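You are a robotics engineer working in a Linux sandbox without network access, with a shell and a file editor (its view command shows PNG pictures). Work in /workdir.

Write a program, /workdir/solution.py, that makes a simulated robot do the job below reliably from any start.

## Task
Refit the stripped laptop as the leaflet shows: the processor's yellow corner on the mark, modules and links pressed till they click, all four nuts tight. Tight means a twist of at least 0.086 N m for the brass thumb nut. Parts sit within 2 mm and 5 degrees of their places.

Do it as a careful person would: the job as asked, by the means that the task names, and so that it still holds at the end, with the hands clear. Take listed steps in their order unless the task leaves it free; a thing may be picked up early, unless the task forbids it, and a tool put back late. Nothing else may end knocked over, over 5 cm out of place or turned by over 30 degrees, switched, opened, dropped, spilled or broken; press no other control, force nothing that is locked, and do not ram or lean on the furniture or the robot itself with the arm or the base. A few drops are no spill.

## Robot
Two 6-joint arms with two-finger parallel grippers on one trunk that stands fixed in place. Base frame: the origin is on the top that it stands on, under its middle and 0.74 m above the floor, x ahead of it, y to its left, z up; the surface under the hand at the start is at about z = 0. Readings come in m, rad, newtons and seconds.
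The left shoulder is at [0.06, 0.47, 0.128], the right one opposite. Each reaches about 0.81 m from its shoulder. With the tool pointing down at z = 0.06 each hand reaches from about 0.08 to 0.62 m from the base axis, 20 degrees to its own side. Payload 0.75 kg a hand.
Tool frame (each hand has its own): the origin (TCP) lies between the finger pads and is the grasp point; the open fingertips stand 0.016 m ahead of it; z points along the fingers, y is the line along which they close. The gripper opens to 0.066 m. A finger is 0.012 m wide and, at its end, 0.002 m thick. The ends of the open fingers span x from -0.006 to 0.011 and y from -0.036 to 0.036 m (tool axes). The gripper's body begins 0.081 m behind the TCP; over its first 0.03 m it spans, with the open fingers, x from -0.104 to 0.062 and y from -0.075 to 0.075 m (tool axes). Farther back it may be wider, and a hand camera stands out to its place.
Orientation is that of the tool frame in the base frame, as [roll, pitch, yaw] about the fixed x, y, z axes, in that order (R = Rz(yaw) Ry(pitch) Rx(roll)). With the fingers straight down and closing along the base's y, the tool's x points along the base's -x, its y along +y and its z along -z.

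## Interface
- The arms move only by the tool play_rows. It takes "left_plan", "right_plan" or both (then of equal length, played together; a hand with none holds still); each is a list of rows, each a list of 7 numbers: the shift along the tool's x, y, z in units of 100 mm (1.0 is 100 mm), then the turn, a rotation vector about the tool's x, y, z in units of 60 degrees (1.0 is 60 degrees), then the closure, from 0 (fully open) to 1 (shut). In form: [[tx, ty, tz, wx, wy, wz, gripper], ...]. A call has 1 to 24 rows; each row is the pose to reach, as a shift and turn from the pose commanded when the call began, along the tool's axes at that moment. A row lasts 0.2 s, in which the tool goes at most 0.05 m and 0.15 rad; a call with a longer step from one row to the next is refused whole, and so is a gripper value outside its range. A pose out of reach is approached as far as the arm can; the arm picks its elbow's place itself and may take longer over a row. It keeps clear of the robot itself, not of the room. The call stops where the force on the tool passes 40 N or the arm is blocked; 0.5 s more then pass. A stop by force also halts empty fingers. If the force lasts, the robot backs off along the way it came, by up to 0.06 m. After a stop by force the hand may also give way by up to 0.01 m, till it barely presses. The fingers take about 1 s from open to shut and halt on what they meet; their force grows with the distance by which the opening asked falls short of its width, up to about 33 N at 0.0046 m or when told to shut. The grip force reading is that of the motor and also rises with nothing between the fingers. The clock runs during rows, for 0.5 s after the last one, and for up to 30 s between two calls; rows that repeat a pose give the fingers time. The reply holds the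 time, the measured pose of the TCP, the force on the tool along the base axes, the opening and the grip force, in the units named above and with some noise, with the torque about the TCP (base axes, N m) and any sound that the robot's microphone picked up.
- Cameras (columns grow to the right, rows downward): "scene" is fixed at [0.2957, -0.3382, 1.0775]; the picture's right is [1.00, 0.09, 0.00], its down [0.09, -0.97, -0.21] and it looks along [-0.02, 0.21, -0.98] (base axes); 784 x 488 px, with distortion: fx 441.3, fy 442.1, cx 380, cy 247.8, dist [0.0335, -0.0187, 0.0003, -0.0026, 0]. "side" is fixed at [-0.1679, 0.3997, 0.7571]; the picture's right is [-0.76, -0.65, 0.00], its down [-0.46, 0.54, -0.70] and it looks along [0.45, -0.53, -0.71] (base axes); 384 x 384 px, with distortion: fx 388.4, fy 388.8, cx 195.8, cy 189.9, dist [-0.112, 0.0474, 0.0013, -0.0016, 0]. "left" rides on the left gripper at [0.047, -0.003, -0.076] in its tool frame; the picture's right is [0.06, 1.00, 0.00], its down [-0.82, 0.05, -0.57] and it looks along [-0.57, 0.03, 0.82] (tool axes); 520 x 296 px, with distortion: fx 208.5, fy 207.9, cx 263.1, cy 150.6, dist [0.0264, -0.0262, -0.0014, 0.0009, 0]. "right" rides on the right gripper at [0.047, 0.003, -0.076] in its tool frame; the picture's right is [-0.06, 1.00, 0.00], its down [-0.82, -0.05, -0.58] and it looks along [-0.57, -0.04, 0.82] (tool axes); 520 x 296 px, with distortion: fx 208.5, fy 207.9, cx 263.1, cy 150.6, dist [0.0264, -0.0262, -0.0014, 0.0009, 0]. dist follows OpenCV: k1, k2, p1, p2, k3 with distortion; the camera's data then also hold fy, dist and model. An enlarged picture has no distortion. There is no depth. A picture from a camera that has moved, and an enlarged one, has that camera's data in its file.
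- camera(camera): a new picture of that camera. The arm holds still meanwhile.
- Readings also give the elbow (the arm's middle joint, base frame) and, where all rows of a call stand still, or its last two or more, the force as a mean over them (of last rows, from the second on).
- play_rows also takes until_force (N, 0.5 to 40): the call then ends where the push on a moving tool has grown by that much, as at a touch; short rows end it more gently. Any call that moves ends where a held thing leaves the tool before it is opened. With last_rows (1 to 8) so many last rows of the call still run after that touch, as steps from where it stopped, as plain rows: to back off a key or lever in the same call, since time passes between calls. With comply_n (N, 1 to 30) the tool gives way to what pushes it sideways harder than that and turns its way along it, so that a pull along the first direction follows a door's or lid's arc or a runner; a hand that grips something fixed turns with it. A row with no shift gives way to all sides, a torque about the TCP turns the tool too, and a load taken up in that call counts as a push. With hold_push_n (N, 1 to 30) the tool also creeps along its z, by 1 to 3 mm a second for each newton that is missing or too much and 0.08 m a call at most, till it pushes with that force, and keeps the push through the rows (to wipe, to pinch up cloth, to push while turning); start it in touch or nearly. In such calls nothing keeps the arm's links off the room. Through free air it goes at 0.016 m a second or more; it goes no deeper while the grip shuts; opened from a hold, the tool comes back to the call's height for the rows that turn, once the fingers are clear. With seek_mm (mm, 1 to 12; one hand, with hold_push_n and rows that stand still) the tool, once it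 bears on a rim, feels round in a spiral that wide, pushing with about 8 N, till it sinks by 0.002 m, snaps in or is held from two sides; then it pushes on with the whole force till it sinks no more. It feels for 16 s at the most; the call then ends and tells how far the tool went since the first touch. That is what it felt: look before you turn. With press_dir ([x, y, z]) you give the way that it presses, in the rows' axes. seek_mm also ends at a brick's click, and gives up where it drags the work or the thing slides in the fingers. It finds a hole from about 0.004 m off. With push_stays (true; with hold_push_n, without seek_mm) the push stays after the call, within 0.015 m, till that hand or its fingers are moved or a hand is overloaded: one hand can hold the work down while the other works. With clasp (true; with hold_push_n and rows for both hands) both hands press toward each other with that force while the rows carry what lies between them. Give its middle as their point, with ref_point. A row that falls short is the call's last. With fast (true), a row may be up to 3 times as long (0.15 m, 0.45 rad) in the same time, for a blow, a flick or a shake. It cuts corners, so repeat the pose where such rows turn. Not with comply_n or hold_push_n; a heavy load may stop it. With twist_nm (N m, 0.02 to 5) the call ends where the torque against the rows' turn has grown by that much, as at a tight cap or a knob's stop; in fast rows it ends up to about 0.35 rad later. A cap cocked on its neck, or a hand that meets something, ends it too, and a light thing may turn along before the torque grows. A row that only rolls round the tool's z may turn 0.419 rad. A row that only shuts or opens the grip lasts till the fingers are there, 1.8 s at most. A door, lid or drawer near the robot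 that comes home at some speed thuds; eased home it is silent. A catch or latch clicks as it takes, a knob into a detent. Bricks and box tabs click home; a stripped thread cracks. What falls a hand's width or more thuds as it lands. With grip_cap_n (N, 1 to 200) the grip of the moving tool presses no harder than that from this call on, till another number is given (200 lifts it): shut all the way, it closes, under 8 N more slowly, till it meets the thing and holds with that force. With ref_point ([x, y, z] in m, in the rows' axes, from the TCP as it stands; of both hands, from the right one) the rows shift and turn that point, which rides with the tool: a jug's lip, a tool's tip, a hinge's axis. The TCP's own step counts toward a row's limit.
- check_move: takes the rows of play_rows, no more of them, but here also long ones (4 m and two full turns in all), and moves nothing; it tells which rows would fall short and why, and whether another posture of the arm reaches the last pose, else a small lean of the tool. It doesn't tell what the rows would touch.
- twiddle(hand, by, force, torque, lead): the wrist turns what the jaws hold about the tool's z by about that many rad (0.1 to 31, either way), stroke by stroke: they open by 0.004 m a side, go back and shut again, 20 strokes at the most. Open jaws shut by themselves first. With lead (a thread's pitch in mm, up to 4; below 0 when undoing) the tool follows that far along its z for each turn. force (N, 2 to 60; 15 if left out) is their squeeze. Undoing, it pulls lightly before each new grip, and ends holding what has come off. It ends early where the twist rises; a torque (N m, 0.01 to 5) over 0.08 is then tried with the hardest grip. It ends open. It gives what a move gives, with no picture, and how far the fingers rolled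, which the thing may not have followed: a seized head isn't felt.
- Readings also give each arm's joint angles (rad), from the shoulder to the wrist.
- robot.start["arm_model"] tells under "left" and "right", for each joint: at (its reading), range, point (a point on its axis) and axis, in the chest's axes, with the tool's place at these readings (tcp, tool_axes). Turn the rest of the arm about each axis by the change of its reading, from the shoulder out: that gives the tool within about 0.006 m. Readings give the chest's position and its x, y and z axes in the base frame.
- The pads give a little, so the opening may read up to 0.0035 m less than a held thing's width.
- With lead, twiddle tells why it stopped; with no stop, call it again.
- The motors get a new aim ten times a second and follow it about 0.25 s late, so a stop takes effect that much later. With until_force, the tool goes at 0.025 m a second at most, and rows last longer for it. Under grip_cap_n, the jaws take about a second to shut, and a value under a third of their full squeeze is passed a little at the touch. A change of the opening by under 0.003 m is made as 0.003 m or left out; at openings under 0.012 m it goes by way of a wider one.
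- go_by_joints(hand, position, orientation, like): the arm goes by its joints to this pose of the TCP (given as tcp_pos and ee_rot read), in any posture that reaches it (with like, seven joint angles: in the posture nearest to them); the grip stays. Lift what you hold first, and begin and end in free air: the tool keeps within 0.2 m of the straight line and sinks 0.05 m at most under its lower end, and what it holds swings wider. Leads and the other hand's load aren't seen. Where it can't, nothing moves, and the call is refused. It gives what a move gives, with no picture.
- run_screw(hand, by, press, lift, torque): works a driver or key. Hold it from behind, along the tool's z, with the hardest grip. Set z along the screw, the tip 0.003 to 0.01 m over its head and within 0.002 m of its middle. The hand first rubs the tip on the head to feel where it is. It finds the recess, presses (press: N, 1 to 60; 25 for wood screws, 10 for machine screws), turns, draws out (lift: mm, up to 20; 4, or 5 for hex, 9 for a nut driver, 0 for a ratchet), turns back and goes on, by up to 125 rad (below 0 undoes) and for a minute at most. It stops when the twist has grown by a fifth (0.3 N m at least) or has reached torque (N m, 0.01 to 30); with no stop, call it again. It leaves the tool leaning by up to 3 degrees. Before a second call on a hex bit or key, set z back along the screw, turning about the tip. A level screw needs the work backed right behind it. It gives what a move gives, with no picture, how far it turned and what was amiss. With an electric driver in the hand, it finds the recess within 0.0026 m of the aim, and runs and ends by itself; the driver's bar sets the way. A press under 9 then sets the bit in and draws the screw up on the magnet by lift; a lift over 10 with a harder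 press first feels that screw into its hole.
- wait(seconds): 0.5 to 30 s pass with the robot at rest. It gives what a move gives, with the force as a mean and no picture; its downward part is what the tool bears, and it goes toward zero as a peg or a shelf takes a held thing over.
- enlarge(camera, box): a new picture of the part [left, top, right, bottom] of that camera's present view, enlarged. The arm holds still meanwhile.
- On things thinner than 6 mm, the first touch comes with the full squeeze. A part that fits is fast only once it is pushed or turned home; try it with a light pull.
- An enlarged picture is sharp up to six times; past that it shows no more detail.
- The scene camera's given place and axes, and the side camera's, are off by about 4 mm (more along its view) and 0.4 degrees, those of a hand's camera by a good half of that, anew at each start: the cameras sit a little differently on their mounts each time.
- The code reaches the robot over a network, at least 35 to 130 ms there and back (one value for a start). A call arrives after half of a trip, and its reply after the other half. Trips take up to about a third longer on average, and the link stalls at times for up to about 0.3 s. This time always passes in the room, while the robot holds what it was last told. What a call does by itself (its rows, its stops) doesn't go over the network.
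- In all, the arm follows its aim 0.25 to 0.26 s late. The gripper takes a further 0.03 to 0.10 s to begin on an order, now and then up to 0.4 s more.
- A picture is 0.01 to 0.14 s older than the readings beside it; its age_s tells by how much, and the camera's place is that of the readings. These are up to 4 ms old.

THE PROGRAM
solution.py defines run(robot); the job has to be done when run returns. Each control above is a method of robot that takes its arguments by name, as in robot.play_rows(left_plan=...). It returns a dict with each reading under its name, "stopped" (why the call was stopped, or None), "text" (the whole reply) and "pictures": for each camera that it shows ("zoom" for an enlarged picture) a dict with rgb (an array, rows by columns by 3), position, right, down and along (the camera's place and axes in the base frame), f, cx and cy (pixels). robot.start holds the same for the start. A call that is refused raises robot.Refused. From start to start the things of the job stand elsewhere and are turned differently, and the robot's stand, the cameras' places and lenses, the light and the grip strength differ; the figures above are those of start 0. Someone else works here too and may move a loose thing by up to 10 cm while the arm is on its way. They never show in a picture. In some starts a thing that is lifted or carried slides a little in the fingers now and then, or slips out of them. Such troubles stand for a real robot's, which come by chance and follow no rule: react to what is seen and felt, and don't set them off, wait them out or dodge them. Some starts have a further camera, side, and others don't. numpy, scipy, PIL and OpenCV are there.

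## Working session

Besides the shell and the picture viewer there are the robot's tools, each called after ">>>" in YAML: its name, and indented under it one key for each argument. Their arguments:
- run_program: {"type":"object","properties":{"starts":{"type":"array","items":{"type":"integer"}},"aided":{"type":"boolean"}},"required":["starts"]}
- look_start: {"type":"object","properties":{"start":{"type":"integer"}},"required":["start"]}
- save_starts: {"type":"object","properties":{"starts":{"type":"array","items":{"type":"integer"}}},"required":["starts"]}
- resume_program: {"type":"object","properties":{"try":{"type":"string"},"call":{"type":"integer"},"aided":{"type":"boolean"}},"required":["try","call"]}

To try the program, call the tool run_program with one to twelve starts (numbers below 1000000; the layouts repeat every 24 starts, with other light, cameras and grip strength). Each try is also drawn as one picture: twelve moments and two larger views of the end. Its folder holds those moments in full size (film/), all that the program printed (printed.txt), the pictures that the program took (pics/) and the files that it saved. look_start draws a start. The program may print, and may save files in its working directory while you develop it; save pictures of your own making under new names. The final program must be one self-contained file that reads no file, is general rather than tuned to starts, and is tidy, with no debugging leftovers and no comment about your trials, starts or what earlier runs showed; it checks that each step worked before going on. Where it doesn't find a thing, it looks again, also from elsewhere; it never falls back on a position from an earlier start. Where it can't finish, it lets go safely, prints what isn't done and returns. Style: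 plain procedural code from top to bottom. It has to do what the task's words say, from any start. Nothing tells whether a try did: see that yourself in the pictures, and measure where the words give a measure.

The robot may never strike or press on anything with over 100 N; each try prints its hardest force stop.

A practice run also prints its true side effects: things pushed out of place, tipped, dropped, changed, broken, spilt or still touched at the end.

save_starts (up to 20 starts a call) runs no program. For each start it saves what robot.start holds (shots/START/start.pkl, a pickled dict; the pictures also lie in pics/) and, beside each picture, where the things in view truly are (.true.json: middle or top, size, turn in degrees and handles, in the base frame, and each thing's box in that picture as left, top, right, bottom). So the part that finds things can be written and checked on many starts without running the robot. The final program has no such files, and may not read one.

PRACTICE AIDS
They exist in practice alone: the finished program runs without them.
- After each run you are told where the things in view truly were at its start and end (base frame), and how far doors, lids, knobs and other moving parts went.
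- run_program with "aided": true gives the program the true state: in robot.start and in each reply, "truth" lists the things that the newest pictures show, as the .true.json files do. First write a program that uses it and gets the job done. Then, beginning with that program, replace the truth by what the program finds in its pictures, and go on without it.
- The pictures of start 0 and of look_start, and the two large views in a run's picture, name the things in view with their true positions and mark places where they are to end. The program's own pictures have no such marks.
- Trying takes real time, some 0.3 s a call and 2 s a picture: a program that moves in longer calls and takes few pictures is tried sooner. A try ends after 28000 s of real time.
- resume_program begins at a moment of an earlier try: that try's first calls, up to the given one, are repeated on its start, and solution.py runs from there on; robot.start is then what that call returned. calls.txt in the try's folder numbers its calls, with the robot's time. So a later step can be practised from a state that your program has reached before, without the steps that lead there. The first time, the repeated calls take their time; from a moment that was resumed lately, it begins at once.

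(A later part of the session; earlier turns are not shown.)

```bash
cd /workdir && cat dev/x1.py && for s in 14 7 3 12 5 22; do echo "== $s"; grep EXP runs/023_start$s/log.txt; done
```

```text
def nutpos(cell,arm,seat):
    return (inverse(seat)@true_tool(arm)@inverse(arm["hold"]))[:3,3]/MM
def rep(tag,cell,arm,seat):
    log("EXP",tag,"nut",nutpos(cell,arm,seat),"F",arm["force"],"tw",arm["twist"],"lead",arm["lead"]*1000,f"q6 {arm['q'][5]:.2f} open {arm['opening']/MM:.1f}")
def _run(robot):
    cell = {"robot": robot, "arms": [new_arm(robot.start, hand) for hand in HANDS], "kinds": all_kinds(),
            "scene": as_view(robot.start["pictures"]["scene"]), "mat": shape(mat_prisms(), 50), "prisms": laptop_prisms(),
            "bench": laptop_shape(laptop_prisms()), "loose": [], "fitted": [], "mirages": [], "rests": [], "heard": []}
    for arm in cell["arms"]: park(cell, arm)
    survey_table(cell, find_laptop(cell))
    for arm in cell["arms"]: calibrate(cell, arm)
    seat = cell["laptop"] @ pose(np.array(cell["kinds"]["nut"]["seats"][2 if START%2 else 3]) * MM)
    for _ in range(6):
        way = fetch(cell, "nut", seat)
        if way and way["final"]: break
        if way:
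            put(cell, way["arm"], way["goal"], 0, 0.006)
            thing = let_go(cell, way["arm"]); cell["loose"].append({"kind": cell["kinds"]["nut"], "pose": levelled(thing["pose"])})
    arm = way["arm"]; _dump(cell); log("DUMP")
    def goal(off): return pose(seat[:3, 3]+seat[:3,:3]@np.r_[off,0]*MM, levelled(pose(turn=(over_stud(arm, seat, 0) @ inverse(arm["hold"]))[:3, :3]))[:3,:3])
    def land(off):
        travel(cell, arm, raised(goal(off) @ arm["hold"], 0.014)); check_hold(cell, arm)
        tool = goal(off) @ arm["hold"]
        steer(cell, arm, raised(tool, 3.5 * MM), 4, 0.6 * MM, 2 * MM); rep(f"above {off}",cell,arm,seat)
        lower(cell, arm, tool); rep("landed",cell,arm,seat)
    if START in (14,7):
        for off in [(0,0),(1,0),(0,1),(-1,0),(0,-1),(2,0),(0,2),(-2,0),(0,-2),(3,0),(0,3),(0,0)]:
            land(off); push(cell,arm,4); rep("pushed",cell,arm,seat)
    elif START in (3,12):
        for off in [(0,0),(2,0),(0,2),(-2,0),(0,-3),(1,1)]:
            land(off)
            r=cell["robot"].play_rows(**{arm["hand"]+"_plan":[[0,0,0,0,0,0,1]]*3},hold_push_n=8,seek_mm=5); take_readings(arm,r); log("EXP",r["text"][:900].replace("\n"," | "))
            arm["lead"]=np.zeros(6); rep("sought",cell,arm,seat)
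            move(cell,arm,raised(true_tool(arm),0.03),pace=0.008); rep("lifted",cell,arm,seat)
            here = tool_at(arm, arm["q"]); take_readings(arm, cell["robot"].go_by_joints(hand=arm["hand"], position=here[:3, 3].tolist(), orientation=Rotation.from_matrix(here[:3, :3]).as_euler("xyz").tolist())); arm["lead"]=np.zeros(6)
    else:
        for off in [(0,0),(1,0),(0,2),(0,0)]:
            land(off)
            for e in np.linspace(-STROKE,STROKE,7)[1:]:
                roll(cell,arm,e); rep("rolled",cell,arm,seat)
            base=arm["q"]+arm["lead"]
            for k in range(6):
                push(cell,arm,-3); rep("pull",cell,arm,seat)
                if nutpos(cell,arm,seat)[2]>3: break
            else:
                play(cell,arm,[base]*2); rep("back",cell,arm,seat)
                for e in np.linspace(STROKE,-STROKE,4)[1:]:
                    roll(cell,arm,e); rep("undone",cell,arm,seat)
            move(cell,arm,raised(true_tool(arm),0.02),pace=0.004); rep("lifted",cell,arm,seat)
== 14
  88    151  EXP above (0, 0) nut [-0.8 -1.4  2.4] F [-1.7  4.3 -0.7] tw 0.02 lead [ -1.4  -9.6 -11.2  -6.7   0.3  -0.9] q6 -2.75 open 13.4
  92    155  EXP landed nut [ 3.3  0.6 -0.6] F [-1.7  1.3  7.7] tw 0.0 lead [-1.2 -1.3  1.2 -6.1 -4.9  2. ] q6 -2.75 open 13.4
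  93    156  EXP pushed nut [ 4.3  0.7 -1. ] F [-0.4 -0.2 10.7] tw 0.0 lead [-1.1  3.7  7.4 -4.7 -1.5  1.6] q6 -2.75 open 13.0
 104    165  EXP above (1, 0) nut [ 0.7 -0.2  4.1] F [ 1.3 -3.9 -0.8] tw -0.05 lead [ -6.7 -27.8  -3.3  -4.5  -1.   -7.8] q6 -2.73 open 13.0
 110    170  EXP landed nut [3.9 0.3 0.2] F [0.9 0.1 6.4] tw -0.01 lead [-4.3 -4.5 -0.6 -5.9 -1.4 -4.9] q6 -2.73 open 13.0
 111    171  EXP pushed nut [4.  0.5 0. ] F [-0.3 -0.1  9.4] tw 0.02 lead [-5.3  1.8  4.4 -2.7  1.6  2.1] q6 -2.74 open 13.0
 122    180  EXP above (0, 1) nut [-0.3  1.3  3.4] F [-0.5  2.2  0. ] tw 0.02 lead [ -6.4 -10.6  -1.6  -5.9   0.3   2.2] q6 -2.73 open 13.0
 125    182  EXP landed nut [ 0.9  1.8 -0. ] F [0.  0.8 8.1] tw -0.09 lead [ -5.9  -7.    7.9  -6.8 -10.3  -0.9] q6 -2.73 open 13.0
 126    183  EXP pushed nut [ 1.4  2.  -0. ] F [ 0.2 -3.  14.2] tw -0.05 lead [-5.4  3.4  6.5 -6.7  1.9  2.1] q6 -2.73 open 13.0
 137    191  EXP above (-1, 0) nut [-1.2  0.1  4.1] F [ 1.  -0.5  2.4] tw 0.01 lead [-3.  -2.9 -6.7 -4.   5.  -2.8] q6 -2.73 open 13.0
 140    194  EXP landed nut [-0.5 -0.3 -2.8] F [-0.9  0.9  9.3] tw -0.01 lead [-1.  -4.9 -1.  -5.3 -1.4 -0.6] q6 -2.73 open 13.0
 141    195  EXP pushed nut [-0.5 -0.4 -2.8] F [ 0.3 -0.6 14.2] tw -0.05 lead [-1.2  2.3  3.1 -3.7  1.5 -1. ] q6 -2.73 open 13.0
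 153    204  EXP above (0, -1) nut [-0.8 -1.3  2.4] F [-1.4  1.3  1. ] tw 0.01 lead [  0.6  -8.5  -2.4 -11.3   2.7   5.2] q6 -2.74 open 13.0
 156    206  EXP landed nut [-0.7 -0.4 -2.7] F [-0.1  1.1  7.8] tw -0.02 lead [ -1.7  -7.6   5.3 -10.5  -9.9   3.3] q6 -2.74 open 13.0
 157    208  EXP pushed nut [-0.7 -0.3 -2.7] F [-0.2 -0.9 13. ] tw 0.0 lead [-2.6 -0.7  9.9 -8.  -7.9  1.7] q6 -2.74 open 13.0
 168    216  EXP above (2, 0) nut [2.2 0.2 3.5] F [-1.   0.   0.8] tw 0.02 lead [-4.9 -6.8 -1.2 -9.4  4.4  4.2] q6 -2.75 open 13.0
 171    218  EXP landed nut [ 2.4 -0.  -1.1] F [ 0.2 -0.5 10. ] tw -0.04 lead [-5.  -3.8  4.8 -7.6 -6.3  3. ] q6 -2.75 open 13.0
 172    219  EXP pushed nut [ 3.2  0.1 -1.9] F [-0.6  0.8 11. ] tw -0.01 lead [-4.6  1.3  9.3 -6.7  0.5  3.2] q6 -2.75 open 13.0
 180    225  EXP above (0, 2) nut [0.4 2.  4.7] F [ 0.3 -3.1 -3. ] tw -0.01 lead [ -0.  -31.6   0.7  -9.9   1.1   5.4] q6 -2.70 open 13.0
 186    230  EXP landed nut [2.  3.1 0.9] F [ 0.1 -0.1  2.4] tw -0.04 lead [-1.7 -7.9  3.5 -8.  -5.5  2.4] q6 -2.70 open 13.0
 187    231  EXP pushed nut [ 1.   2.8 -0.8] F [-0.4 -2.1  9.1] tw -0.05 lead [-2.  -1.9  3.5 -4.6  2.1 -0. ] q6 -2.69 open 13.0
 198    240  EXP above (-2, 0) nut [-1.6  0.2  3.6] F [0.1 0.6 1.2] tw 0.01 lead [-5.  -7.7  0.3 -7.7  1.8  1.4] q6 -2.70 open 13.0
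 201    242  EXP landed nut [-2.2 -0.6 -2.7] F [-0.4  0.9 10.7] tw -0.02 lead [-3.8 -3.8 -1.2 -8.2 -1.4  3.5] q6 -2.70 open 13.0
 202    243  EXP pushed nut [-2.1 -0.6 -2.8] F [-2.5  3.8 12.3] tw -0.01 lead [-4.1  2.4  4.5 -4.3  1.2 -1. ] q6 -2.70 open 13.0
 214    253  EXP above (0, -2) nut [-1.8 -2.7  2.1] F [-2.   3.9 -0.5] tw 0.03 lead [ -5.8 -10.7 -11.5  -4.9  -1.5  -3.3] q6 -2.71 open 13.0
 218    256  EXP landed nut [ 2.8 -0.8 -0.1] F [-1.3  2.9  8.3] tw -0.02 lead [-4.7 -1.   1.  -7.4 -7.5  1.4] q6 -2.72 open 13.0
 219    257  EXP pushed nut [ 3.5 -0.7 -0.6] F [-1.   0.5 11.1] tw 0.0 lead [-3.5  5.2  5.  -6.4  1.6  3.7] q6 -2.72 open 13.0
 231    266  EXP above (3, 0) nut [ 1.4 -0.7  2.4] F [-1.7  2.4  0.1] tw 0.02 lead [ -8.5  -9.7 -10.5  -4.5   1.3  -4.9] q6 -2.70 open 13.0
 235    270  EXP landed nut [ 5.5  0.5 -0.4] F [-0.5  2.1  8.6] tw -0.04 lead [-7.2 -2.2  3.8 -5.2 -9.7 -2.1] q6 -2.70 open 13.0
 236    271  EXP pushed nut [ 6.6  0.7 -1.3] F [ 0.3 -1.1  9.8] tw -0.01 lead [-4.3  4.4  5.3 -6.9  5.3  3.9] q6 -2.71 open 13.0
 244    277  EXP above (0, 3) nut [0. 3. 4.] F [ 2.3 -5.2 -1.2] tw -0.06 lead [ -2.  -32.7   3.   -8.1  -4.4   2.8] q6 -2.63 open 13.0
 250    282  EXP landed nut [2.1 4.8 0.1] F [ 0.3 -0.6  2.5] tw -0.01 lead [-4.  -8.8  4.8 -6.9 -6.1 -2.2] q6 -2.62 open 13.0
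 251    283  EXP pushed nut [ 2.3  4.8 -0.1] F [ 0.2 -2.2 11.7] tw -0.03 lead [-3.8 -1.9  8.7 -0.   2.8 -2.2] q6 -2.62 open 13.0
 260    289  EXP above (0, 0) nut [ 0.4 -0.1  5.2] F [0.1 0.3 0.9] tw 0.03 lead [-6.7 -7.9 -1.6 -6.3  4.9 -1.6] q6 -2.65 open 13.0
 263    292  EXP landed nut [-0.3 -0.3 -2.3] F [-0.8  2.5  6.2] tw -0.05 lead [ -7.4 -10.1   3.2  -6.2  -5.6  -0.5] q6 -2.64 open 13.0
 264    293  EXP pushed nut [-0.2 -0.3 -2.3] F [ 0.   0.1 13. ] tw -0.04 lead [-7.3 -2.3  6.5 -0.1  2.7 -3.3] q6 -2.64 open 13.0
== 7
  86    142  EXP above (0, 0) nut [0.2 0.3 2.5] F [ 0.5  0.6 -0.3] tw 0.03 lead [ 0.8 -9.8 -1.9  4.   0.7 -5. ] q6 -2.74 open 13.7
  90    145  EXP landed nut [-1.3 -0.4 -2.1] F [-1.7 -3.6 13. ] tw -0.01 lead [ -2.6   1.9   4.9   2.6 -12.   -4.1] q6 -2.74 open 13.7
  91    146  EXP pushed nut [-1.3 -0.2 -2.3] F [-1.7 -2.6 16.7] tw -0.01 lead [-2.8  7.3  7.8  3.9 -9.1 -1.7] q6 -2.74 open 13.7
 103    155  EXP above (1, 0) nut [ 2.4 -0.6  2.3] F [-0.7 -1.6  0.1] tw 0.02 lead [ 4.  -5.8 -5.9 -1.1 -0.5 10.1] q6 -2.75 open 13.7
 106    158  EXP landed nut [-0.9 -0.6 -2.2] F [0.2 0.3 6.9] tw 0.02 lead [-3.2 -1.2 -0.1  2.7 -3.1  1. ] q6 -2.74 open 13.7
 107    159  EXP pushed nut [-0.9 -0.6 -2.2] F [ 0.  -0.3 13.5] tw 0.0 lead [-3.7  4.8  2.9  4.  -0.7 -0. ] q6 -2.74 open 13.7
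 119    168  EXP above (0, 1) nut [ 0.2 -0.1  2.9] F [0.7 0.  0.5] tw 0.01 lead [-0.7  0.9 -8.1  3.   5.1  0.3] q6 -2.75 open 13.7
 122    170  EXP landed nut [-0.1 -0.5 -2.3] F [-2.8 -1.9 10.6] tw 0.0 lead [ -3.5   1.9   0.    3.  -11.1  -0.3] q6 -2.75 open 13.7
 123    171  EXP pushed nut [-0.2 -0.5 -2.4] F [-0.2 -1.3 13.2] tw 0.0 lead [-3.3  9.1  0.9  2.9 -5.4  2.3] q6 -2.75 open 13.7
 132    180  EXP above (-1, 0) nut [-0.8  0.4  4.1] F [  3.1   5.2 -12.1] tw -0.01 lead [  0.3 -29.  -10.3   7.4  14.   -0.9] q6 -2.72 open 12.9
 138    185  EXP landed nut [-0.7 -0.6 -1.2] F [-2.3 -2.7  8.3] tw 0.01 lead [ -2.   -3.9  -2.4   6.3 -14.5  -1.5] q6 -2.72 open 12.9
 139    186  EXP pushed nut [-0.8 -0.6 -1.3] F [-0.7 -2.5 11.7] tw 0.01 lead [ -2.1   1.7   0.6   7.6 -10.6  -0.4] q6 -2.72 open 12.9
 151    198  EXP above (0, -1) nut [-0.7 -0.8  4.2] F [ 4.6  8.3 -9.6] tw -0.02 lead [  0.5 -26.3  -2.1   6.5   4.6  -2.2] q6 -2.71 open 12.9
 156    202  EXP landed nut [-0.  -1.4 -1.4] F [ 0.6 -1.5  5.3] tw -0.01 lead [-1.7 -2.4 -3.1  8.4 -7.2 -4.7] q6 -2.71 open 12.9
 157    203  EXP pushed nut [-0.1 -1.4 -1.5] F [-0.1  0.7 12.3] tw 0.02 lead [ 0.5  3.8 -1.1  6.4 -1.7 -0.1] q6 -2.71 open 12.9
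 168    212  EXP above (2, 0) nut [1.5 0.  3.3] F [  4.1   5.6 -10.7] tw -0.01 lead [  2.2 -23.4  -8.6   4.2  13.6   0.9] q6 -2.71 open 12.9
 173    216  EXP landed nut [ 2.2 -0.1 -1.3] F [-0.6 -0.6  7.3] tw -0.02 lead [ 2.8  2.5 -6.4  4.1 -5.1  6.8] q6 -2.72 open 12.9
 174    217  EXP pushed nut [ 2.2 -0.1 -1.3] F [-0.4 -1.6  9.6] tw -0.04 lead [ 2.8  6.9 -1.9  6.1 -3.8  6.8] q6 -2.72 open 12.9
 186    228  EXP above (0, 2) nut [0.  2.3 4.3] F [ 4.7  5.8 -9.8] tw -0.01 lead [  2.8 -16.   -7.8   4.4   9.2   3.7] q6 -2.71 open 12.9
 191    232  EXP landed nut [ 0.5  1.8 -1.1] F [-2.3 -4.9 15.1] tw 0.0 lead [  3.2   4.8  -1.9   2.4 -14.    6.6] q6 -2.71 open 12.9
 192    233  EXP pushed nut [ 0.6  2.1 -1.7] F [-2.6 -3.5 16.1] tw 0.04 lead [ 2.8  9.7 -0.9  6.7 -6.5  5.9] q6 -2.70 open 12.9
 200    240  EXP above (-2, 0) nut [-2.3  0.1  4. ] F [ 6.   7.3 -9.2] tw -0.02 lead [  5.1 -25.1  -6.4   6.5   4.9   3.3] q6 -2.68 open 12.9
 206    245  EXP landed nut [-2.2 -0.6 -1.5] F [-4.4 -6.5 15.2] tw -0.05 lead [  2.6   7.8  -3.1   6.2 -18.4   0.7] q6 -2.67 open 12.9
 207    246  EXP pushed nut [-2.3 -0.4 -2.2] F [-1.7 -5.2 16.5] tw 0.01 lead [  3.5  11.8  -1.6   8.8 -10.1   1.9] q6 -2.67 open 12.9
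 215    254  EXP above (0, -2) nut [-0.3 -2.1  4.7] F [ 5.4  8.2 -9.9] tw -0.03 lead [  3.  -16.7  -7.4   2.1   0.7  -0.3] q6 -2.67 open 12.9
 220    258  EXP landed nut [ 0.1 -2.7 -1.7] F [-2.6 -3.5  9.3] tw 0.01 lead [  4.4   7.2  -6.8  -2.8 -13.8  11.1] q6 -2.68 open 12.9
 221    259  EXP pushed nut [-0.  -2.7 -1.8] F [-4.3 -6.4 16.5] tw 0.0 lead [  4.2  10.6  -2.1   0.  -11.4  10.8] q6 -2.68 open 12.9
 231    268  EXP above (3, 0) nut [2.8 0.  3.8] F [ 4.6  7.9 -9.9] tw 0.02 lead [  1.  -12.8  -7.3   6.9   2.5   4.4] q6 -2.68 open 12.9
 235    271  EXP landed nut [ 3.1 -0.5 -1.7] F [-1.6 -0.3  6.6] tw 0.02 lead [ 1.6  6.7 -7.2  3.4 -8.5  9. ] q6 -2.68 open 12.9
 236    272  EXP pushed nut [ 3.1 -0.6 -1.8] F [-2.8 -2.2 14.2] tw -0.02 lead [ 3.  10.  -2.6  4.2 -6.1  5. ] q6 -2.67 open 12.9
 248    282  EXP above (0, 3) nut [0.5 3.1 3.6] F [ 3.2  5.4 -9.9] tw 0.01 lead [  0.5 -14.3  -7.4   5.3   5.    2. ] q6 -2.68 open 12.9
 252    285  EXP landed nut [ 0.9  2.5 -1.3] F [-3.4 -3.6  8.9] tw -0.01 lead [  1.7   3.2  -1.6   0.2 -15.9   6.4] q6 -2.68 open 12.9
 253    286  EXP pushed nut [ 0.7  2.4 -1.6] F [-0.4 -0.5  8.1] tw -0.01 lead [  0.3   7.    1.3   4.9 -10.6   3.9] q6 -2.68 open 12.9
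 265    298  EXP above (0, 0) nut [ 0.6 -0.2  3.6] F [ 1.5  1.1 -7.5] tw 0.02 lead [ 2.2 -7.  -7.7  1.9  1.6  2.6] q6 -2.65 open 12.9
 268    300  EXP landed nut [ 0.6 -0.7 -0.8] F [-4.  -4.2  8.9] tw 0.06 lead [  1.2   4.5  -4.5  -0.5 -10.4   4.5] q6 -2.65 open 12.9
 269    301  EXP pushed nut [ 1.  -0.5 -1.3] F [-2.1 -1.  10.5] tw 0.0 lead [ 3.1  7.4 -1.5  3.  -5.9  6.5] q6 -2.65 open 12.9
== 3
 112    184  EXP above (0, 0) nut [0.2 0.  4.7] F [-0.7 -0.7  0.7] tw -0.01 lead [ 4.  -5.8  2.2  7.3 -5.7 -2. ] q6 -2.76 open 13.0
 114    186  EXP landed nut [ 0.2 -0.1  1.1] F [-0.2  0.3  7.2] tw 0.01 lead [  3.5  -3.1   3.8   7.5 -10.   -2.9] q6 -2.76 open 13.0
 115    203  EXP time: 203.0 | left_tcp_pos: [0.2396, 0.5359, 0.2459] | left_ee_rot: [-3.108, 0.012, -2.763] | left_force: [-0.3, 0.1, -0.4] | left_mean force: [-0.03, 0.06, -0.04] | left_moment: [0.01, -0.04, -0.04] | left_opening: 0.066 | left_finger_force: 0.0 | left_joint angles: [-0.386, -0.56, 0.0, 2.025, 0.033, 1.667, -0.005] | left_elbow: [-0.0411, 0.4291, 0.4141] | right_tcp_pos: [0.2311, -0.1456, 0.0514] | right_ee_rot: [3.137, 0.007, 0.724] | right_force: [-2.4, 1.0, 11.2] | right_mean force: [0.05, -0.8, 9.51] | right_moment: [-0.1, 0.05, 0.04] | right_opening: 0.013 | right_finger_force: 30.2 | right_joint angles: [1.087, 0.188, 0.0, 1.946, -0.003, 1.014, -2.779] | right_elbow: [0.113, -0.368, 0.4121] | right joints allow a turn about the tool's z of: [5.76, -0.175] | the right tool went since the first touch: [-0.0027, -0.0017, -0.0028] | chest position: [-0.0001, 0.0, 0.128] | chest axes: [[1.0, 0.0, 0.0001], [0.0, 1.0, -0.0001], [-
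 115    203  EXP sought nut [ 1.9 -2.9 -2.1] F [ 0.1 -0.8  9.5] tw 0.04 lead [0. 0. 0. 0. 0. 0.] q6 -2.78 open 13.0
 116    205  EXP lifted nut [ 5.6  2.6 28.5] F [ 0.3  0.6 -2.7] tw 0.02 lead [ 16.3 -18.  -23.9   3.3  13.6   7. ] q6 -2.78 open 13.0
 129    215  EXP above (2, 0) nut [1.4 0.5 3.3] F [-0.8 -1.9  0.1] tw 0.03 lead [-5.2 -8.4 -6.6  4.7  0.4 -1.6] q6 -2.82 open 13.0
 133    218  EXP landed nut [-0.4  2.  -0. ] F [-0.7 -1.8  8.8] tw 0.07 lead [-2.6  3.2  2.6  2.6 -8.2  3.2] q6 -2.83 open 13.0
 134    232  EXP time: 232.0 | left_tcp_pos: [0.2396, 0.5359, 0.2459] | left_ee_rot: [-3.108, 0.012, -2.763] | left_force: [-0.3, -0.2, 0.7] | left_mean force: [-0.04, 0.05, 0.05] | left_moment: [0.01, 0.01, 0.01] | left_opening: 0.066 | left_finger_force: 0.1 | left_joint angles: [-0.386, -0.56, 0.0, 2.025, 0.033, 1.667, -0.005] | left_elbow: [-0.0411, 0.4291, 0.4141] | right_tcp_pos: [0.2385, -0.1397, 0.0492] | right_ee_rot: [3.115, 0.195, 0.686] | right_force: [1.6, 1.7, 4.9] | right_mean force: [0.13, -1.08, 9.81] | right_moment: [-0.02, 0.11, -0.02] | right_opening: 0.013 | right_finger_force: 30.2 | right_joint angles: [1.051, 0.326, 0.0, 1.761, 0.047, 1.246, -2.8] | right_elbow: [0.136, -0.3379, 0.393] | right joints allow a turn about the tool's z of: [5.76, -0.175] | the right tool went since the first touch: [-0.0006, 0.0019, -0.0033] | chest position: [-0.0001, 0.0, 0.128] | chest axes: [[1.0, 0.0, 0.0], [0.0, 1.0, 0.0], [0.0, 0.0, 1.0]
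< truncated lines 133-208 >
....8] F [ 3.4  5.6 -0.2] tw 0.12 lead [-2.4 -0.7 -2.2  6.  14.1 11.4] q6 -1.84 open 12.9
 143    221  EXP rolled nut [-1.2  0.5 -2.8] F [ 2.7  5.8 -1. ] tw 0.04 lead [-1.1 -2.  -0.4  6.9 18.1  7.8] q6 -0.92 open 12.9
 144    222  EXP rolled nut [-0.5  2.  -2.9] F [ 5.3  6.8 -3.2] tw 0.06 lead [ 5.3 -2.4 -0.3  9.2 21.4  9.9] q6 -0.01 open 12.9
 145    224  EXP rolled nut [ 0.9  3.3 -3. ] F [ 4.6  4.4 -2.5] tw -0.06 lead [10.4 -3.4  0.8 16.  14.5 -2.7] q6 0.92 open 12.9
 146    225  EXP rolled nut [ 3.   2.9 -3.2] F [ 1.7 -1.8  5.3] tw 0.01 lead [14.  -3.1 -0.2 14.2  1.   6.1] q6 1.83 open 12.9
 147    226  EXP rolled nut [ 3.7  1.1 -3.4] F [-0.4 -3.4 10.2] tw 0.03 lead [10.5 -2.6 -1.7 10.1 -8.2  5.1] q6 2.74 open 12.9
 148    227  EXP pull nut [ 3.7  1.1 -3.3] F [-1.1 -4.7  3.2] tw -0.02 lead [11.2 -6.1 -5.4  8.6 -7.6  5.7] q6 2.74 open 12.9
 149    228  EXP pull nut [ 3.7  1.1 -3.3] F [ 0.2 -3.7  1.7] tw 0.0 lead [11.3 -9.6 -9.7  8.3 -6.1  2.2] q6 2.75 open 12.9
 150    229  EXP pull nut [ 3.6  1.1 -3.2] F [-0.3 -3.8 -3.6] tw -0.02 lead [ 11.2 -13.7 -12.5   8.5  -6.4   2. ] q6 2.75 open 12.9
 151    230  EXP pull nut [ 3.6  1.  -3.2] F [ 1.2 -3.4 -5.6] tw -0.01 lead [ 10.9 -17.7 -16.    8.6  -6.2   1.8] q6 2.75 open 12.9
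 152    231  EXP pull nut [ 2.6 -0.8 -3.2] F [ 0.  -0.9 -8.3] tw 0.03 lead [  5.2 -21.9 -19.2   8.8  -5.9  -1.9] q6 2.75 open 12.9
 153    232  EXP pull nut [ 1.4 -2.2 -3.1] F [-2.2 -4.  -9.5] tw 0.01 lead [  0.2 -26.2 -21.8   8.6  -5.   -8.8] q6 2.76 open 12.9
 154    233  EXP back nut [ 0.9 -2.6 -3.4] F [-1.4 -2.   3. ] tw -0.05 lead [-1.3 -1.6 -3.2  8.1 -2.4 -6.3] q6 2.76 open 12.9
 155    235  EXP undone nut [-0.9 -0.7 -3.2] F [ 2.5  4.2 -1.4] tw -0.05 lead [  2.2  -2.   -1.8   8.2  17.7 -16.8] q6 0.93 open 12.9
 156    237  EXP undone nut [-1.6 -4.2 -3.2] F [0.  3.4 2.6] tw 0.05 lead [-10.9  -4.6   1.9   2.4   7.1  -4.4] q6 -0.91 open 12.9
 157    238  EXP undone nut [ 1.7 -4.3 -2.9] F [-3.  -4.4  9.5] tw -0.01 lead [ -4.4  -1.   -2.2   2.  -11.5  -3.2] q6 -2.75 open 12.9
 158    240  EXP lifted nut [ 1.4 -2.3 17.9] F [ 1.1  0.2 -3.7] tw 0.0 lead [ -2.6 -27.2 -10.1   7.1   1.8   1. ] q6 -2.75 open 12.9
 165    245  EXP above (0, 2) nut [-0.   2.3  3.8] F [0.7 0.7 2.7] tw 0.03 lead [ 4.7 -1.   3.   7.1 -5.3 -1.8] q6 -2.76 open 12.9
 168    247  EXP landed nut [-0.2  1.6 -2.6] F [ 0.6 -0.9  7.4] tw 0.03 lead [ 2.7  2.5  2.3  7.3 -6.2 -2.8] q6 -2.76 open 12.9
 169    249  EXP rolled nut [-1.3  1.3 -3.2] F [1.3 3.5 5.5] tw 0.04 lead [-3.7  2.2  0.6  5.4  8.8  5.9] q6 -1.84 open 12.9
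 170    250  EXP rolled nut [-1.4  1.6 -2.9] F [ 2.6  6.9 -0.3] tw 0.08 lead [-3.4  0.9  3.6  7.6 17.2  8.1] q6 -0.92 open 12.9
 171    251  EXP rolled nut [-0.5  2.1 -3.1] F [ 4.6  7.3 -1.6] tw -0.06 lead [ 4.2 -1.2  5.8  9.6 17.1  1.7] q6 -0.00 open 12.9
 172    252  EXP rolled nut [ 0.5  3.  -3.2] F [4.1 3.8 7. ] tw 0.06 lead [12.5 -1.1  5.2 12.5 11.5  5.5] q6 0.91 open 12.9
 173    254  EXP rolled nut [ 1.6  2.4 -3.4] F [ 1.7 -3.  10.5] tw 0.06 lead [14.9 -0.6  3.4 11.8 -2.1 13.3] q6 1.82 open 12.9
 174    255  EXP rolled nut [ 2.   1.6 -3.7] F [-0.2 -4.4 12.9] tw 0.04 lead [ 9.9  1.7 -0.8 10.4 -8.7 13. ] q6 2.74 open 12.9
 175    256  EXP pull nut [ 2.   1.6 -3.7] F [ 0.5 -2.6  8.5] tw 0.04 lead [ 9.9 -2.  -4.5 10.8 -7.7  4. ] q6 2.75 open 12.9
 176    257  EXP pull nut [ 2.   1.7 -3.7] F [-0.4 -4.   5.1] tw 0.02 lead [ 9.9 -6.  -7.8 11.2 -7.2  2. ] q6 2.75 open 12.9
 177    258  EXP pull nut [ 2.   1.7 -3.6] F [-1.4 -5.4  0.2] tw 0.03 lead [  9.9  -9.9 -11.   11.7  -7.2   2. ] q6 2.75 open 12.9
 178    259  EXP pull nut [ 1.9  1.7 -3.6] F [ 0.4 -4.2 -1.9] tw 0.02 lead [  9.7 -14.1 -14.   12.1  -6.9   0.8] q6 2.75 open 12.9
 179    260  EXP pull nut [ 1.9  1.7 -3.6] F [-2.6 -5.1 -5.1] tw -0.03 lead [  9.7 -18.1 -17.3  12.5  -6.4  -1.2] q6 2.75 open 12.9
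 180    261  EXP pull nut [ 0.7  0.3 -3.6] F [-0.7 -2.3 -9.4] tw 0.0 lead [  4.7 -23.3 -18.9  13.   -6.3  -4.2] q6 2.75 open 12.9
 181    262  EXP back nut [ 0.4 -0.  -3.9] F [ 0.4 -2.1  9.2] tw 0.03 lead [ 5.4  0.5  0.1  7.3 -6.4 -1.8] q6 2.75 open 12.9
 182    264  EXP undone nut [-0.6  0.8 -3.9] F [4.2 8.5 1.5] tw 0.02 lead [ 7.5  0.7 -0.   9.2 19.8 -9.4] q6 0.93 open 12.9
 183    266  EXP undone nut [-0.8 -0.8 -3.7] F [-0.1  4.7  9. ] tw -0.05 lead [ -5.6  -1.5   3.8   2.   10.8 -11.7] q6 -0.90 open 12.9
 184    267  EXP undone nut [ 0.6 -0.7 -3.5] F [-0.1 -0.1 12. ] tw -0.01 lead [ -0.9   1.9  -0.1   4.7  -9.6 -10.8] q6 -2.74 open 12.9
 185    269  EXP lifted nut [ 0.8 -0.2 16.6] F [ 0.3  0.6 -4.1] tw -0.03 lead [  1.1 -25.5 -15.4   3.6   4.9   6.6] q6 -2.76 open 12.9
 197    278  EXP above (0, 0) nut [ 1.2 -1.1  1.8] F [-1.2 -2.8  0.2] tw -0.02 lead [  1.   -6.2 -14.    0.7   2.1   1.1] q6 -2.76 open 12.9
 202    282  EXP landed nut [-3.7  1.5 -1.4] F [-1.4 -1.6 11.8] tw -0.03 lead [ -0.1   8.2   2.2   3.4 -10.1  -1.8] q6 -2.76 open 12.9
 203    283  EXP rolled nut [-2.6  4.8 -1.7] F [1.  1.1 9.3] tw -0.01 lead [ 0.8  7.2  2.6 10.2 -0.1 -5.7] q6 -1.83 open 12.9
 204    285  EXP rolled nut [ 0.6  5.1 -1.7] F [ 0.4 -1.8  9.7] tw 0.06 lead [6.2 8.8 0.3 9.6 2.  7.1] q6 -0.92 open 12.9
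 205    286  EXP rolled nut [ 1.   2.9 -3.6] F [2.  1.5 7. ] tw -0.01 lead [ 6.1  3.2  0.9 11.8  3.3  0.7] q6 -0.00 open 12.9
 206    287  EXP rolled nut [ 1.4  3.2 -3.7] F [ 0.4 -4.2  8.8] tw 0.04 lead [12.8  2.7  1.  13.8 -2.2  7.8] q6 0.91 open 12.9
 207    289  EXP rolled nut [ 1.8  3.  -4.1] F [-1.5 -6.8 13.7] tw 0.08 lead [ 13.6   3.3  -1.3  16.1 -11.3   9.3] q6 1.82 open 12.9
 208    290  EXP rolled nut [ 1.6  2.4 -4.7] F [-1.6 -7.  13.7] tw 0.11 lead [  7.7   3.9  -4.5  16.2 -16.2   4.3] q6 2.75 open 12.9
 209    291  EXP pull nut [ 1.6  2.4 -4.7] F [-2.  -7.8  9.5] tw 0.05 lead [  7.7  -0.   -7.9  16.2 -15.6   0.3] q6 2.75 open 12.9
 210    292  EXP pull nut [ 1.5  2.4 -4.7] F [-2.3 -7.8  8.5] tw 0.0 lead [  7.6  -4.3 -10.9  16.2 -15.2  -0.8] q6 2.75 open 12.9
 211    293  EXP pull nut [ 1.5  2.4 -4.6] F [-2.5 -7.4  3.2] tw 0.01 lead [  7.8  -7.6 -14.8  15.7 -13.9  -2.4] q6 2.75 open 12.9
 212    294  EXP pull nut [ 1.4  2.4 -4.6] F [-1.9 -7.5  2.2] tw 0.01 lead [  9.1 -11.9 -17.8  13.1 -13.4   0.5] q6 2.75 open 12.9
 213    295  EXP pull nut [ 1.4  2.4 -4.5] F [-1.8 -7.1 -2.4] tw -0.01 lead [ 10.  -14.9 -22.3  11.2 -11.4   0.6] q6 2.75 open 12.9
 214    296  EXP pull nut [-1.2  0.3 -4.2] F [-3.4 -4.9 -6.7] tw 0.01 lead [  2.9 -19.7 -23.5   9.2  -7.8   0.8] q6 2.75 open 12.9
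 215    297  EXP back nut [-1.9 -0.1 -4.6] F [-3.6 -6.2  9.8] tw -0.01 lead [ 2.7  3.3 -3.2  5.7 -8.3  3.5] q6 2.75 open 12.9
 216    299  EXP undone nut [-1.9  0.1 -4.4] F [2.2 3.8 3.6] tw 0.04 lead [  4.4   1.7  -0.3   7.7   8.4 -10.1] q6 0.93 open 12.9
 217    300  EXP undone nut [-1.6  0.5 -4.4] F [-0.5  1.3  6.4] tw 0.01 lead [-4.6  1.3  0.2  3.7  5.6 -7.1] q6 -0.91 open 12.9
 218    302  EXP undone nut [-2.1  0.3 -4.5] F [-3.8 -5.9 11. ] tw 0.03 lead [-2.4  3.1 -2.6  5.1 -8.6 -6.2] q6 -2.74 open 12.9
 219    304  EXP lifted nut [-0.4  1.1 16.6] F [-0.4  1.1 -2.7] tw 0.0 lead [  1.8 -22.4 -15.9   4.8  -0.8   1.7] q6 -2.75 open 12.9
== 22
  88    140  EXP above (0, 0) nut [ 0.5 -0.2  3.5] F [-1.9  3.6 -0.1] tw 0.03 lead [ -0.2  -5.2 -10.2   2.1   1.2   1. ] q6 -2.76 open 13.0
  91    143  EXP landed nut [ 0.1  0.2 -0.7] F [-2.2  4.2  8.7] tw 0.02 lead [ -1.3  -3.5  -1.    2.1 -15.1  -0.3] q6 -2.75 open 13.0
  92    144  EXP rolled nut [ 0.3  0.  -0.8] F [-1.   3.2 12.8] tw 0.04 lead [ -1.   -3.6  -1.   -1.2 -11.8   4.6] q6 -1.84 open 13.0
  93    145  EXP rolled nut [ 0.1 -0.4 -1. ] F [-1.3  2.9  6.9] tw -0.03 lead [-0.8 -2.2 -4.1 -0.6 -5.1  2. ] q6 -0.92 open 13.0
  94    146  EXP rolled nut [-0.3 -0.4 -1.1] F [-1.1 -0.4  5.9] tw 0.03 lead [ 1.9 -0.9 -6.7 -3.5  0.2 12.7] q6 -0.01 open 13.0
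  95    148  EXP rolled nut [-0.3 -0.1 -1.3] F [-2.5  1.9  4.2] tw 0.06 lead [ 2.8 -3.  -4.  -2.4 -3.7 12.8] q6 0.90 open 13.0
  96    149  EXP rolled nut [-0.2  0.2 -1.5] F [-2.   5.1  6.8] tw 0.06 lead [ 2.5 -3.  -4.5 -0.7 -6.   8.3] q6 1.83 open 13.0
  97    150  EXP rolled nut [-0.   0.4 -1.7] F [-1.6  2.6  7.7] tw 0.04 lead [ 2.5 -3.3 -4.9 -3.3 -8.2  7.2] q6 2.74 open 13.0
  98    151  EXP pull nut [-0.   0.4 -1.7] F [-3.   5.1  3.4] tw 0.03 lead [ 2.7 -8.3 -8.3 -2.7 -7.8  4.3] q6 2.75 open 13.0
  99    152  EXP pull nut [-0.   0.4 -1.7] F [-1.8  2.7  1.1] tw 0.05 lead [  2.8 -13.3 -11.8  -2.1  -7.2   4.3] q6 2.75 open 13.0
 100    153  EXP pull nut [-0.   0.4 -1.6] F [-2.3  2.9 -1.3] tw -0.01 lead [  2.4 -18.1 -15.4  -0.5  -6.6   0.4] q6 2.75 open 13.0
 101    154  EXP pull nut [-0.   0.4 -1.6] F [-2.7  4.5 -6.4] tw 0.08 lead [  2.5 -23.1 -18.9   0.1  -6.1   0.4] q6 2.75 open 13.0
 102    155  EXP pull nut [ 0.   0.4 -1.5] F [-4.3  6.7 -8.7] tw 0.05 lead [  2.6 -28.  -22.3   0.6  -5.9  -0.6] q6 2.75 open 13.0
 103    156  EXP pull nut [ 0.3  0.6 -0.9] F [-3.3  5.4 -8.9] tw 0.04 lead [  2.6 -33.3 -23.2   1.2  -7.8  -0.7] q6 2.75 open 13.0
 104    158  EXP back nut [ 0.3  0.6 -1.7] F [-0.6  0.8 10.7] tw -0.04 lead [ 1.  -3.8 -4.  -0.4 -7.5 -1.4] q6 2.75 open 13.0
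 105    159  EXP undone nut [-0.1  0.  -1.5] F [-0.8  1.3  5.5] tw 0.01 lead [ 0.9 -2.1 -6.1  1.5 -0.  -9.8] q6 0.93 open 13.0
 106    161  EXP undone nut [ 0.8 -0.3 -1.5] F [-0.7  1.2  9.7] tw 0.01 lead [ -0.5  -3.7  -3.3  -0.3  -2.3 -10.7] q6 -0.91 open 13.0
 107    162  EXP undone nut [ 0.7  0.4 -1.6] F [-2.9  5.9  8.8] tw -0.02 lead [ 0.7 -3.8 -3.6 -2.  -7.7 -7.8] q6 -2.74 open 13.0
 108    164  EXP lifted nut [ 0.5  2.4 18.4] F [ 0.6 -0.7 -2.7] tw 0.0 lead [ -4.  -35.8  -9.8  -1.3   0.7  -4.4] q6 -2.75 open 13.0
 116    170  EXP above (1, 0) nut [ 1.4 -0.3  4.9] F [ 0.8 -1.7  1.3] tw 0.01 lead [-2.2 -4.1 -5.  -3.7  3.3 -0.2] q6 -2.77 open 13.0
 119    172  EXP landed nut [ 1.1 -0.8 -0.1] F [-0.2  1.6  9. ] tw 0.01 lead [-2.6  0.4 -3.3 -1.5 -3.6  0.3] q6 -2.77 open 13.0
 120    174  EXP rolled nut [ 2.2 -1.2 -0.3] F [-0.2  0.6  6.1] tw 0.01 lead [-1.6 -0.6 -2.  -0.4 -1.8  5.9] q6 -1.84 open 13.0
 121    175  EXP rolled nut [ 1.9 -1.7 -0.3] F [-0.9  2.4  4.2] tw 0.02 lead [-1.7 -0.  -2.9  0.9 -2.   0.8] q6 -0.92 open 13.0
 122    176  EXP rolled nut [ 2.  -1.8 -0.4] F [-1.2  1.3  6.3] tw 0.0 lead [-1.2 -0.1 -3.2  0.5 -0.8  5.3] q6 -0.01 open 13.0
 123    177  EXP rolled nut [ 1.8 -2.3 -0.6] F [-1.2  2.9  6.7] tw 0.0 lead [-0.1 -0.3 -3.9  0.3 -0.5  9. ] q6 0.91 open 13.0
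 124    178  EXP rolled nut [ 1.8 -2.3 -0.7] F [-2.4  4.3  6.6] tw 0.02 lead [-0.2 -1.8 -1.5  1.6 -4.2  8. ] q6 1.83 open 13.0
 125    180  EXP rolled nut [ 2.5 -2.2 -0.2] F [0.3 0.1 7.3] tw -0.01 lead [ 1.4 -1.3 -0.8 -1.  -2.8  9.5] q6 2.74 open 13.0
 126    181  EXP pull nut [ 2.6 -2.1 -0.2] F [-0.6  0.4  6.8] tw 0.02 lead [ 1.5 -6.8 -3.6 -0.4 -2.8  4.5] q6 2.75 open 13.0
 127    182  EXP pull nut [ 2.6 -2.1 -0.1] F [-0.5  1.6  3.1] tw -0.01 lead [  1.6 -11.7  -7.    0.3  -2.7   2.5] q6 2.75 open 13.0
 128    183  EXP pull nut [ 2.5 -0.5 -0.1] F [ 0.  -0.1  0.7] tw -0.01 lead [ -0.4 -16.  -11.8  -1.7   1.5   1.4] q6 2.75 open 13.0
 129    184  EXP pull nut [3.3 0.1 1.4] F [ 0.6  0.4 -2. ] tw 0.01 lead [ -0.6 -21.4  -9.2  -1.2  -3.    1.3] q6 2.75 open 13.0
 130    185  EXP pull nut [3.5 0.6 1.7] F [ 0.8  0.3 -3.2] tw 0.01 lead [ -0.9 -26.1 -12.3  -1.1  -1.7   1.1] q6 2.75 open 13.0
 131    186  EXP pull nut [4.2 1.8 2.7] F [ 0.9 -1.  -2.7] tw -0.01 lead [ -0.8 -30.5 -13.3  -4.3  -0.8   1.7] q6 2.75 open 13.0
 132    187  EXP back nut [ 2.3 -0.4 -0.3] F [ 0.4 -1.6  7.4] tw -0.03 lead [-1.  -0.1 -3.  -4.3  2.4  0.3] q6 2.75 open 13.0
 133    189  EXP undone nut [ 2.3 -0.  -2.1] F [0.2 1.5 3.2] tw -0.04 lead [ -3.   -4.3  -2.8  -2.7   5.2 -13.7] q6 0.93 open 13.6
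 134    190  EXP undone nut [-0.9 -4.7 -2.8] F [-3.5  5.1  8.8] tw -0.01 lead [  2.3  -5.8  -3.3   0.5 -15.9  -5.3] q6 -0.91 open 12.2
 135    192  EXP undone nut [ 6.7 -9.  -2.9] F [-0.8  0.2  0.3] tw -0.02 lead [0. 0. 0. 0. 0. 0.] q6 -2.45 open 0.0
 136    194  EXP lifted nut [10.1 -7.8 25.7] F [ 0.8 -0.5 -2.8] tw -0.03 lead [  0.3 -22.7   0.2   0.   -5.1  -0.1] q6 -2.45 open 0.0
 147    202  EXP above (0, 2) nut [0.4 2.7 3.9] F [ 0.4 -1.8  9.9] tw -0.03 lead [ 0.2  8.2 10.9 -3.  -6.5  4.1] q6 -2.76 open 0.0
 148    203  EXP landed nut [0.4 2.8 3.9] F [-0.6  0.3 13.4] tw -0.02 lead [ 0.7 13.2 11.9 -4.1 -9.8  4.9] q6 -2.76 open 0.0
 149    204  EXP rolled nut [1.9 1.7 3.8] F [ 1.2 -3.2 10.5] tw 0.0 lead [ 2.3 15.4  7.9 -0.8 -0.5  9. ] q6 -1.84 open 0.0
 150    206  EXP rolled nut [2.6 0.1 3.8] F [ 0.3 -0.8  6.1] tw 0.03 lead [ 4.6 15.1  8.5  2.3 -0.4  6.7] q6 -0.92 open 0.0
 151    207  EXP rolled nut [2.  1.1 3.9] F [-1.7  2.   6. ] tw 0.05 lead [ 2.9 16.1  7.2  0.3  1.   7.6] q6 -0.01 open 0.0
 152    208  EXP rolled nut [1.9 1.3 3.8] F [-1.5  1.7  7.3] tw 0.03 lead [ 2.2 15.3  8.1  1.5  0.   6.9] q6 0.91 open 0.0
 153    209  EXP rolled nut [2.  2.1 3.8] F [ 0.7 -0.9  6.8] tw 0.02 lead [ 1.1 15.4  8.   1.1  1.9  4.6] q6 1.83 open 0.0
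 154    211  EXP rolled nut [2.5 1.5 3.8] F [ 0.7 -3.   6.9] tw 0.01 lead [ 3.1 14.7  9.2  0.4  0.8  5.8] q6 2.74 open 0.0
 155    212  EXP pull nut [2.5 1.5 3.8] F [-0.6 -0.4  5.7] tw -0.03 lead [2.9 9.8 5.2 1.8 1.6 3. ] q6 2.75 open 0.0
 156    213  EXP lifted nut [ 4.2  2.9 32.5] F [ 0.7 -1.6 -2.6] tw 0.02 lead [  1.6 -15.4 -11.2   1.6   3.6   1.1] q6 2.75 open 0.0
 166    230  EXP above (0, 0) nut [0.4 0.2 3.7] F [0.  0.4 4.4] tw -0.01 lead [ 1.4 11.7  2.9 -3.4 -0.6  1.5] q6 -2.76 open 0.0
 167    230  EXP landed nut [0.3 0.5 3.6] F [-0.5  0.7  9.9] tw 0.0 lead [ 0.7 14.8  6.5 -3.4 -7.4  0.7] q6 -2.76 open 0.0
 168    232  EXP rolled nut [1.1 0.3 3.7] F [-1.9  1.5  5. ] tw 0.01 lead [ 0.3 16.6  4.  -0.7 -1.5  2. ] q6 -1.84 open 0.0
 169    233  EXP rolled nut [ 1.3 -0.4  3.6] F [ 0.4 -2.2 10.4] tw 0.01 lead [ 0.7 16.4  3.9  1.3 -1.3  2.1] q6 -0.92 open 0.0
 170    234  EXP rolled nut [0.5 1.1 3.3] F [ 1.3 -0.5  6.8] tw -0.01 lead [-2.2 15.5  4.4 -0.5 -1.5  5.7] q6 -0.01 open 0.0
 171    235  EXP rolled nut [0.4 2.5 3.5] F [0.5 2.3 5.6] tw -0.02 lead [-4.5 15.1  5.8 -1.3 -1.1  6.2] q6 0.91 open 0.0
 172    237  EXP rolled nut [0.7 3.1 3.5] F [0.6 0.2 4.7] tw -0.01 lead [-3.4 15.3  5.5 -5.2  1.6  6.4] q6 1.83 open 0.0
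 173    238  EXP rolled nut [0.9 3.4 3.3] F [ 2.  -1.8  7.3] tw 0.0 lead [-4.3 13.7  7.3 -3.8  0.1  5.8] q6 2.74 open 0.0
 174    239  EXP pull nut [0.8 3.3 3.3] F [0.4 1.9 4.6] tw 0.0 lead [-4.8  8.6  3.8 -1.6 -0.2  2.6] q6 2.75 open 0.0
 175    240  EXP lifted nut [ 3.3  1.6 32.1] F [ 0.2 -1.8 -3.2] tw 0.0 lead [  0.4 -15.6 -11.   -0.5   0.8   1.8] q6 2.75 open 0.0
```

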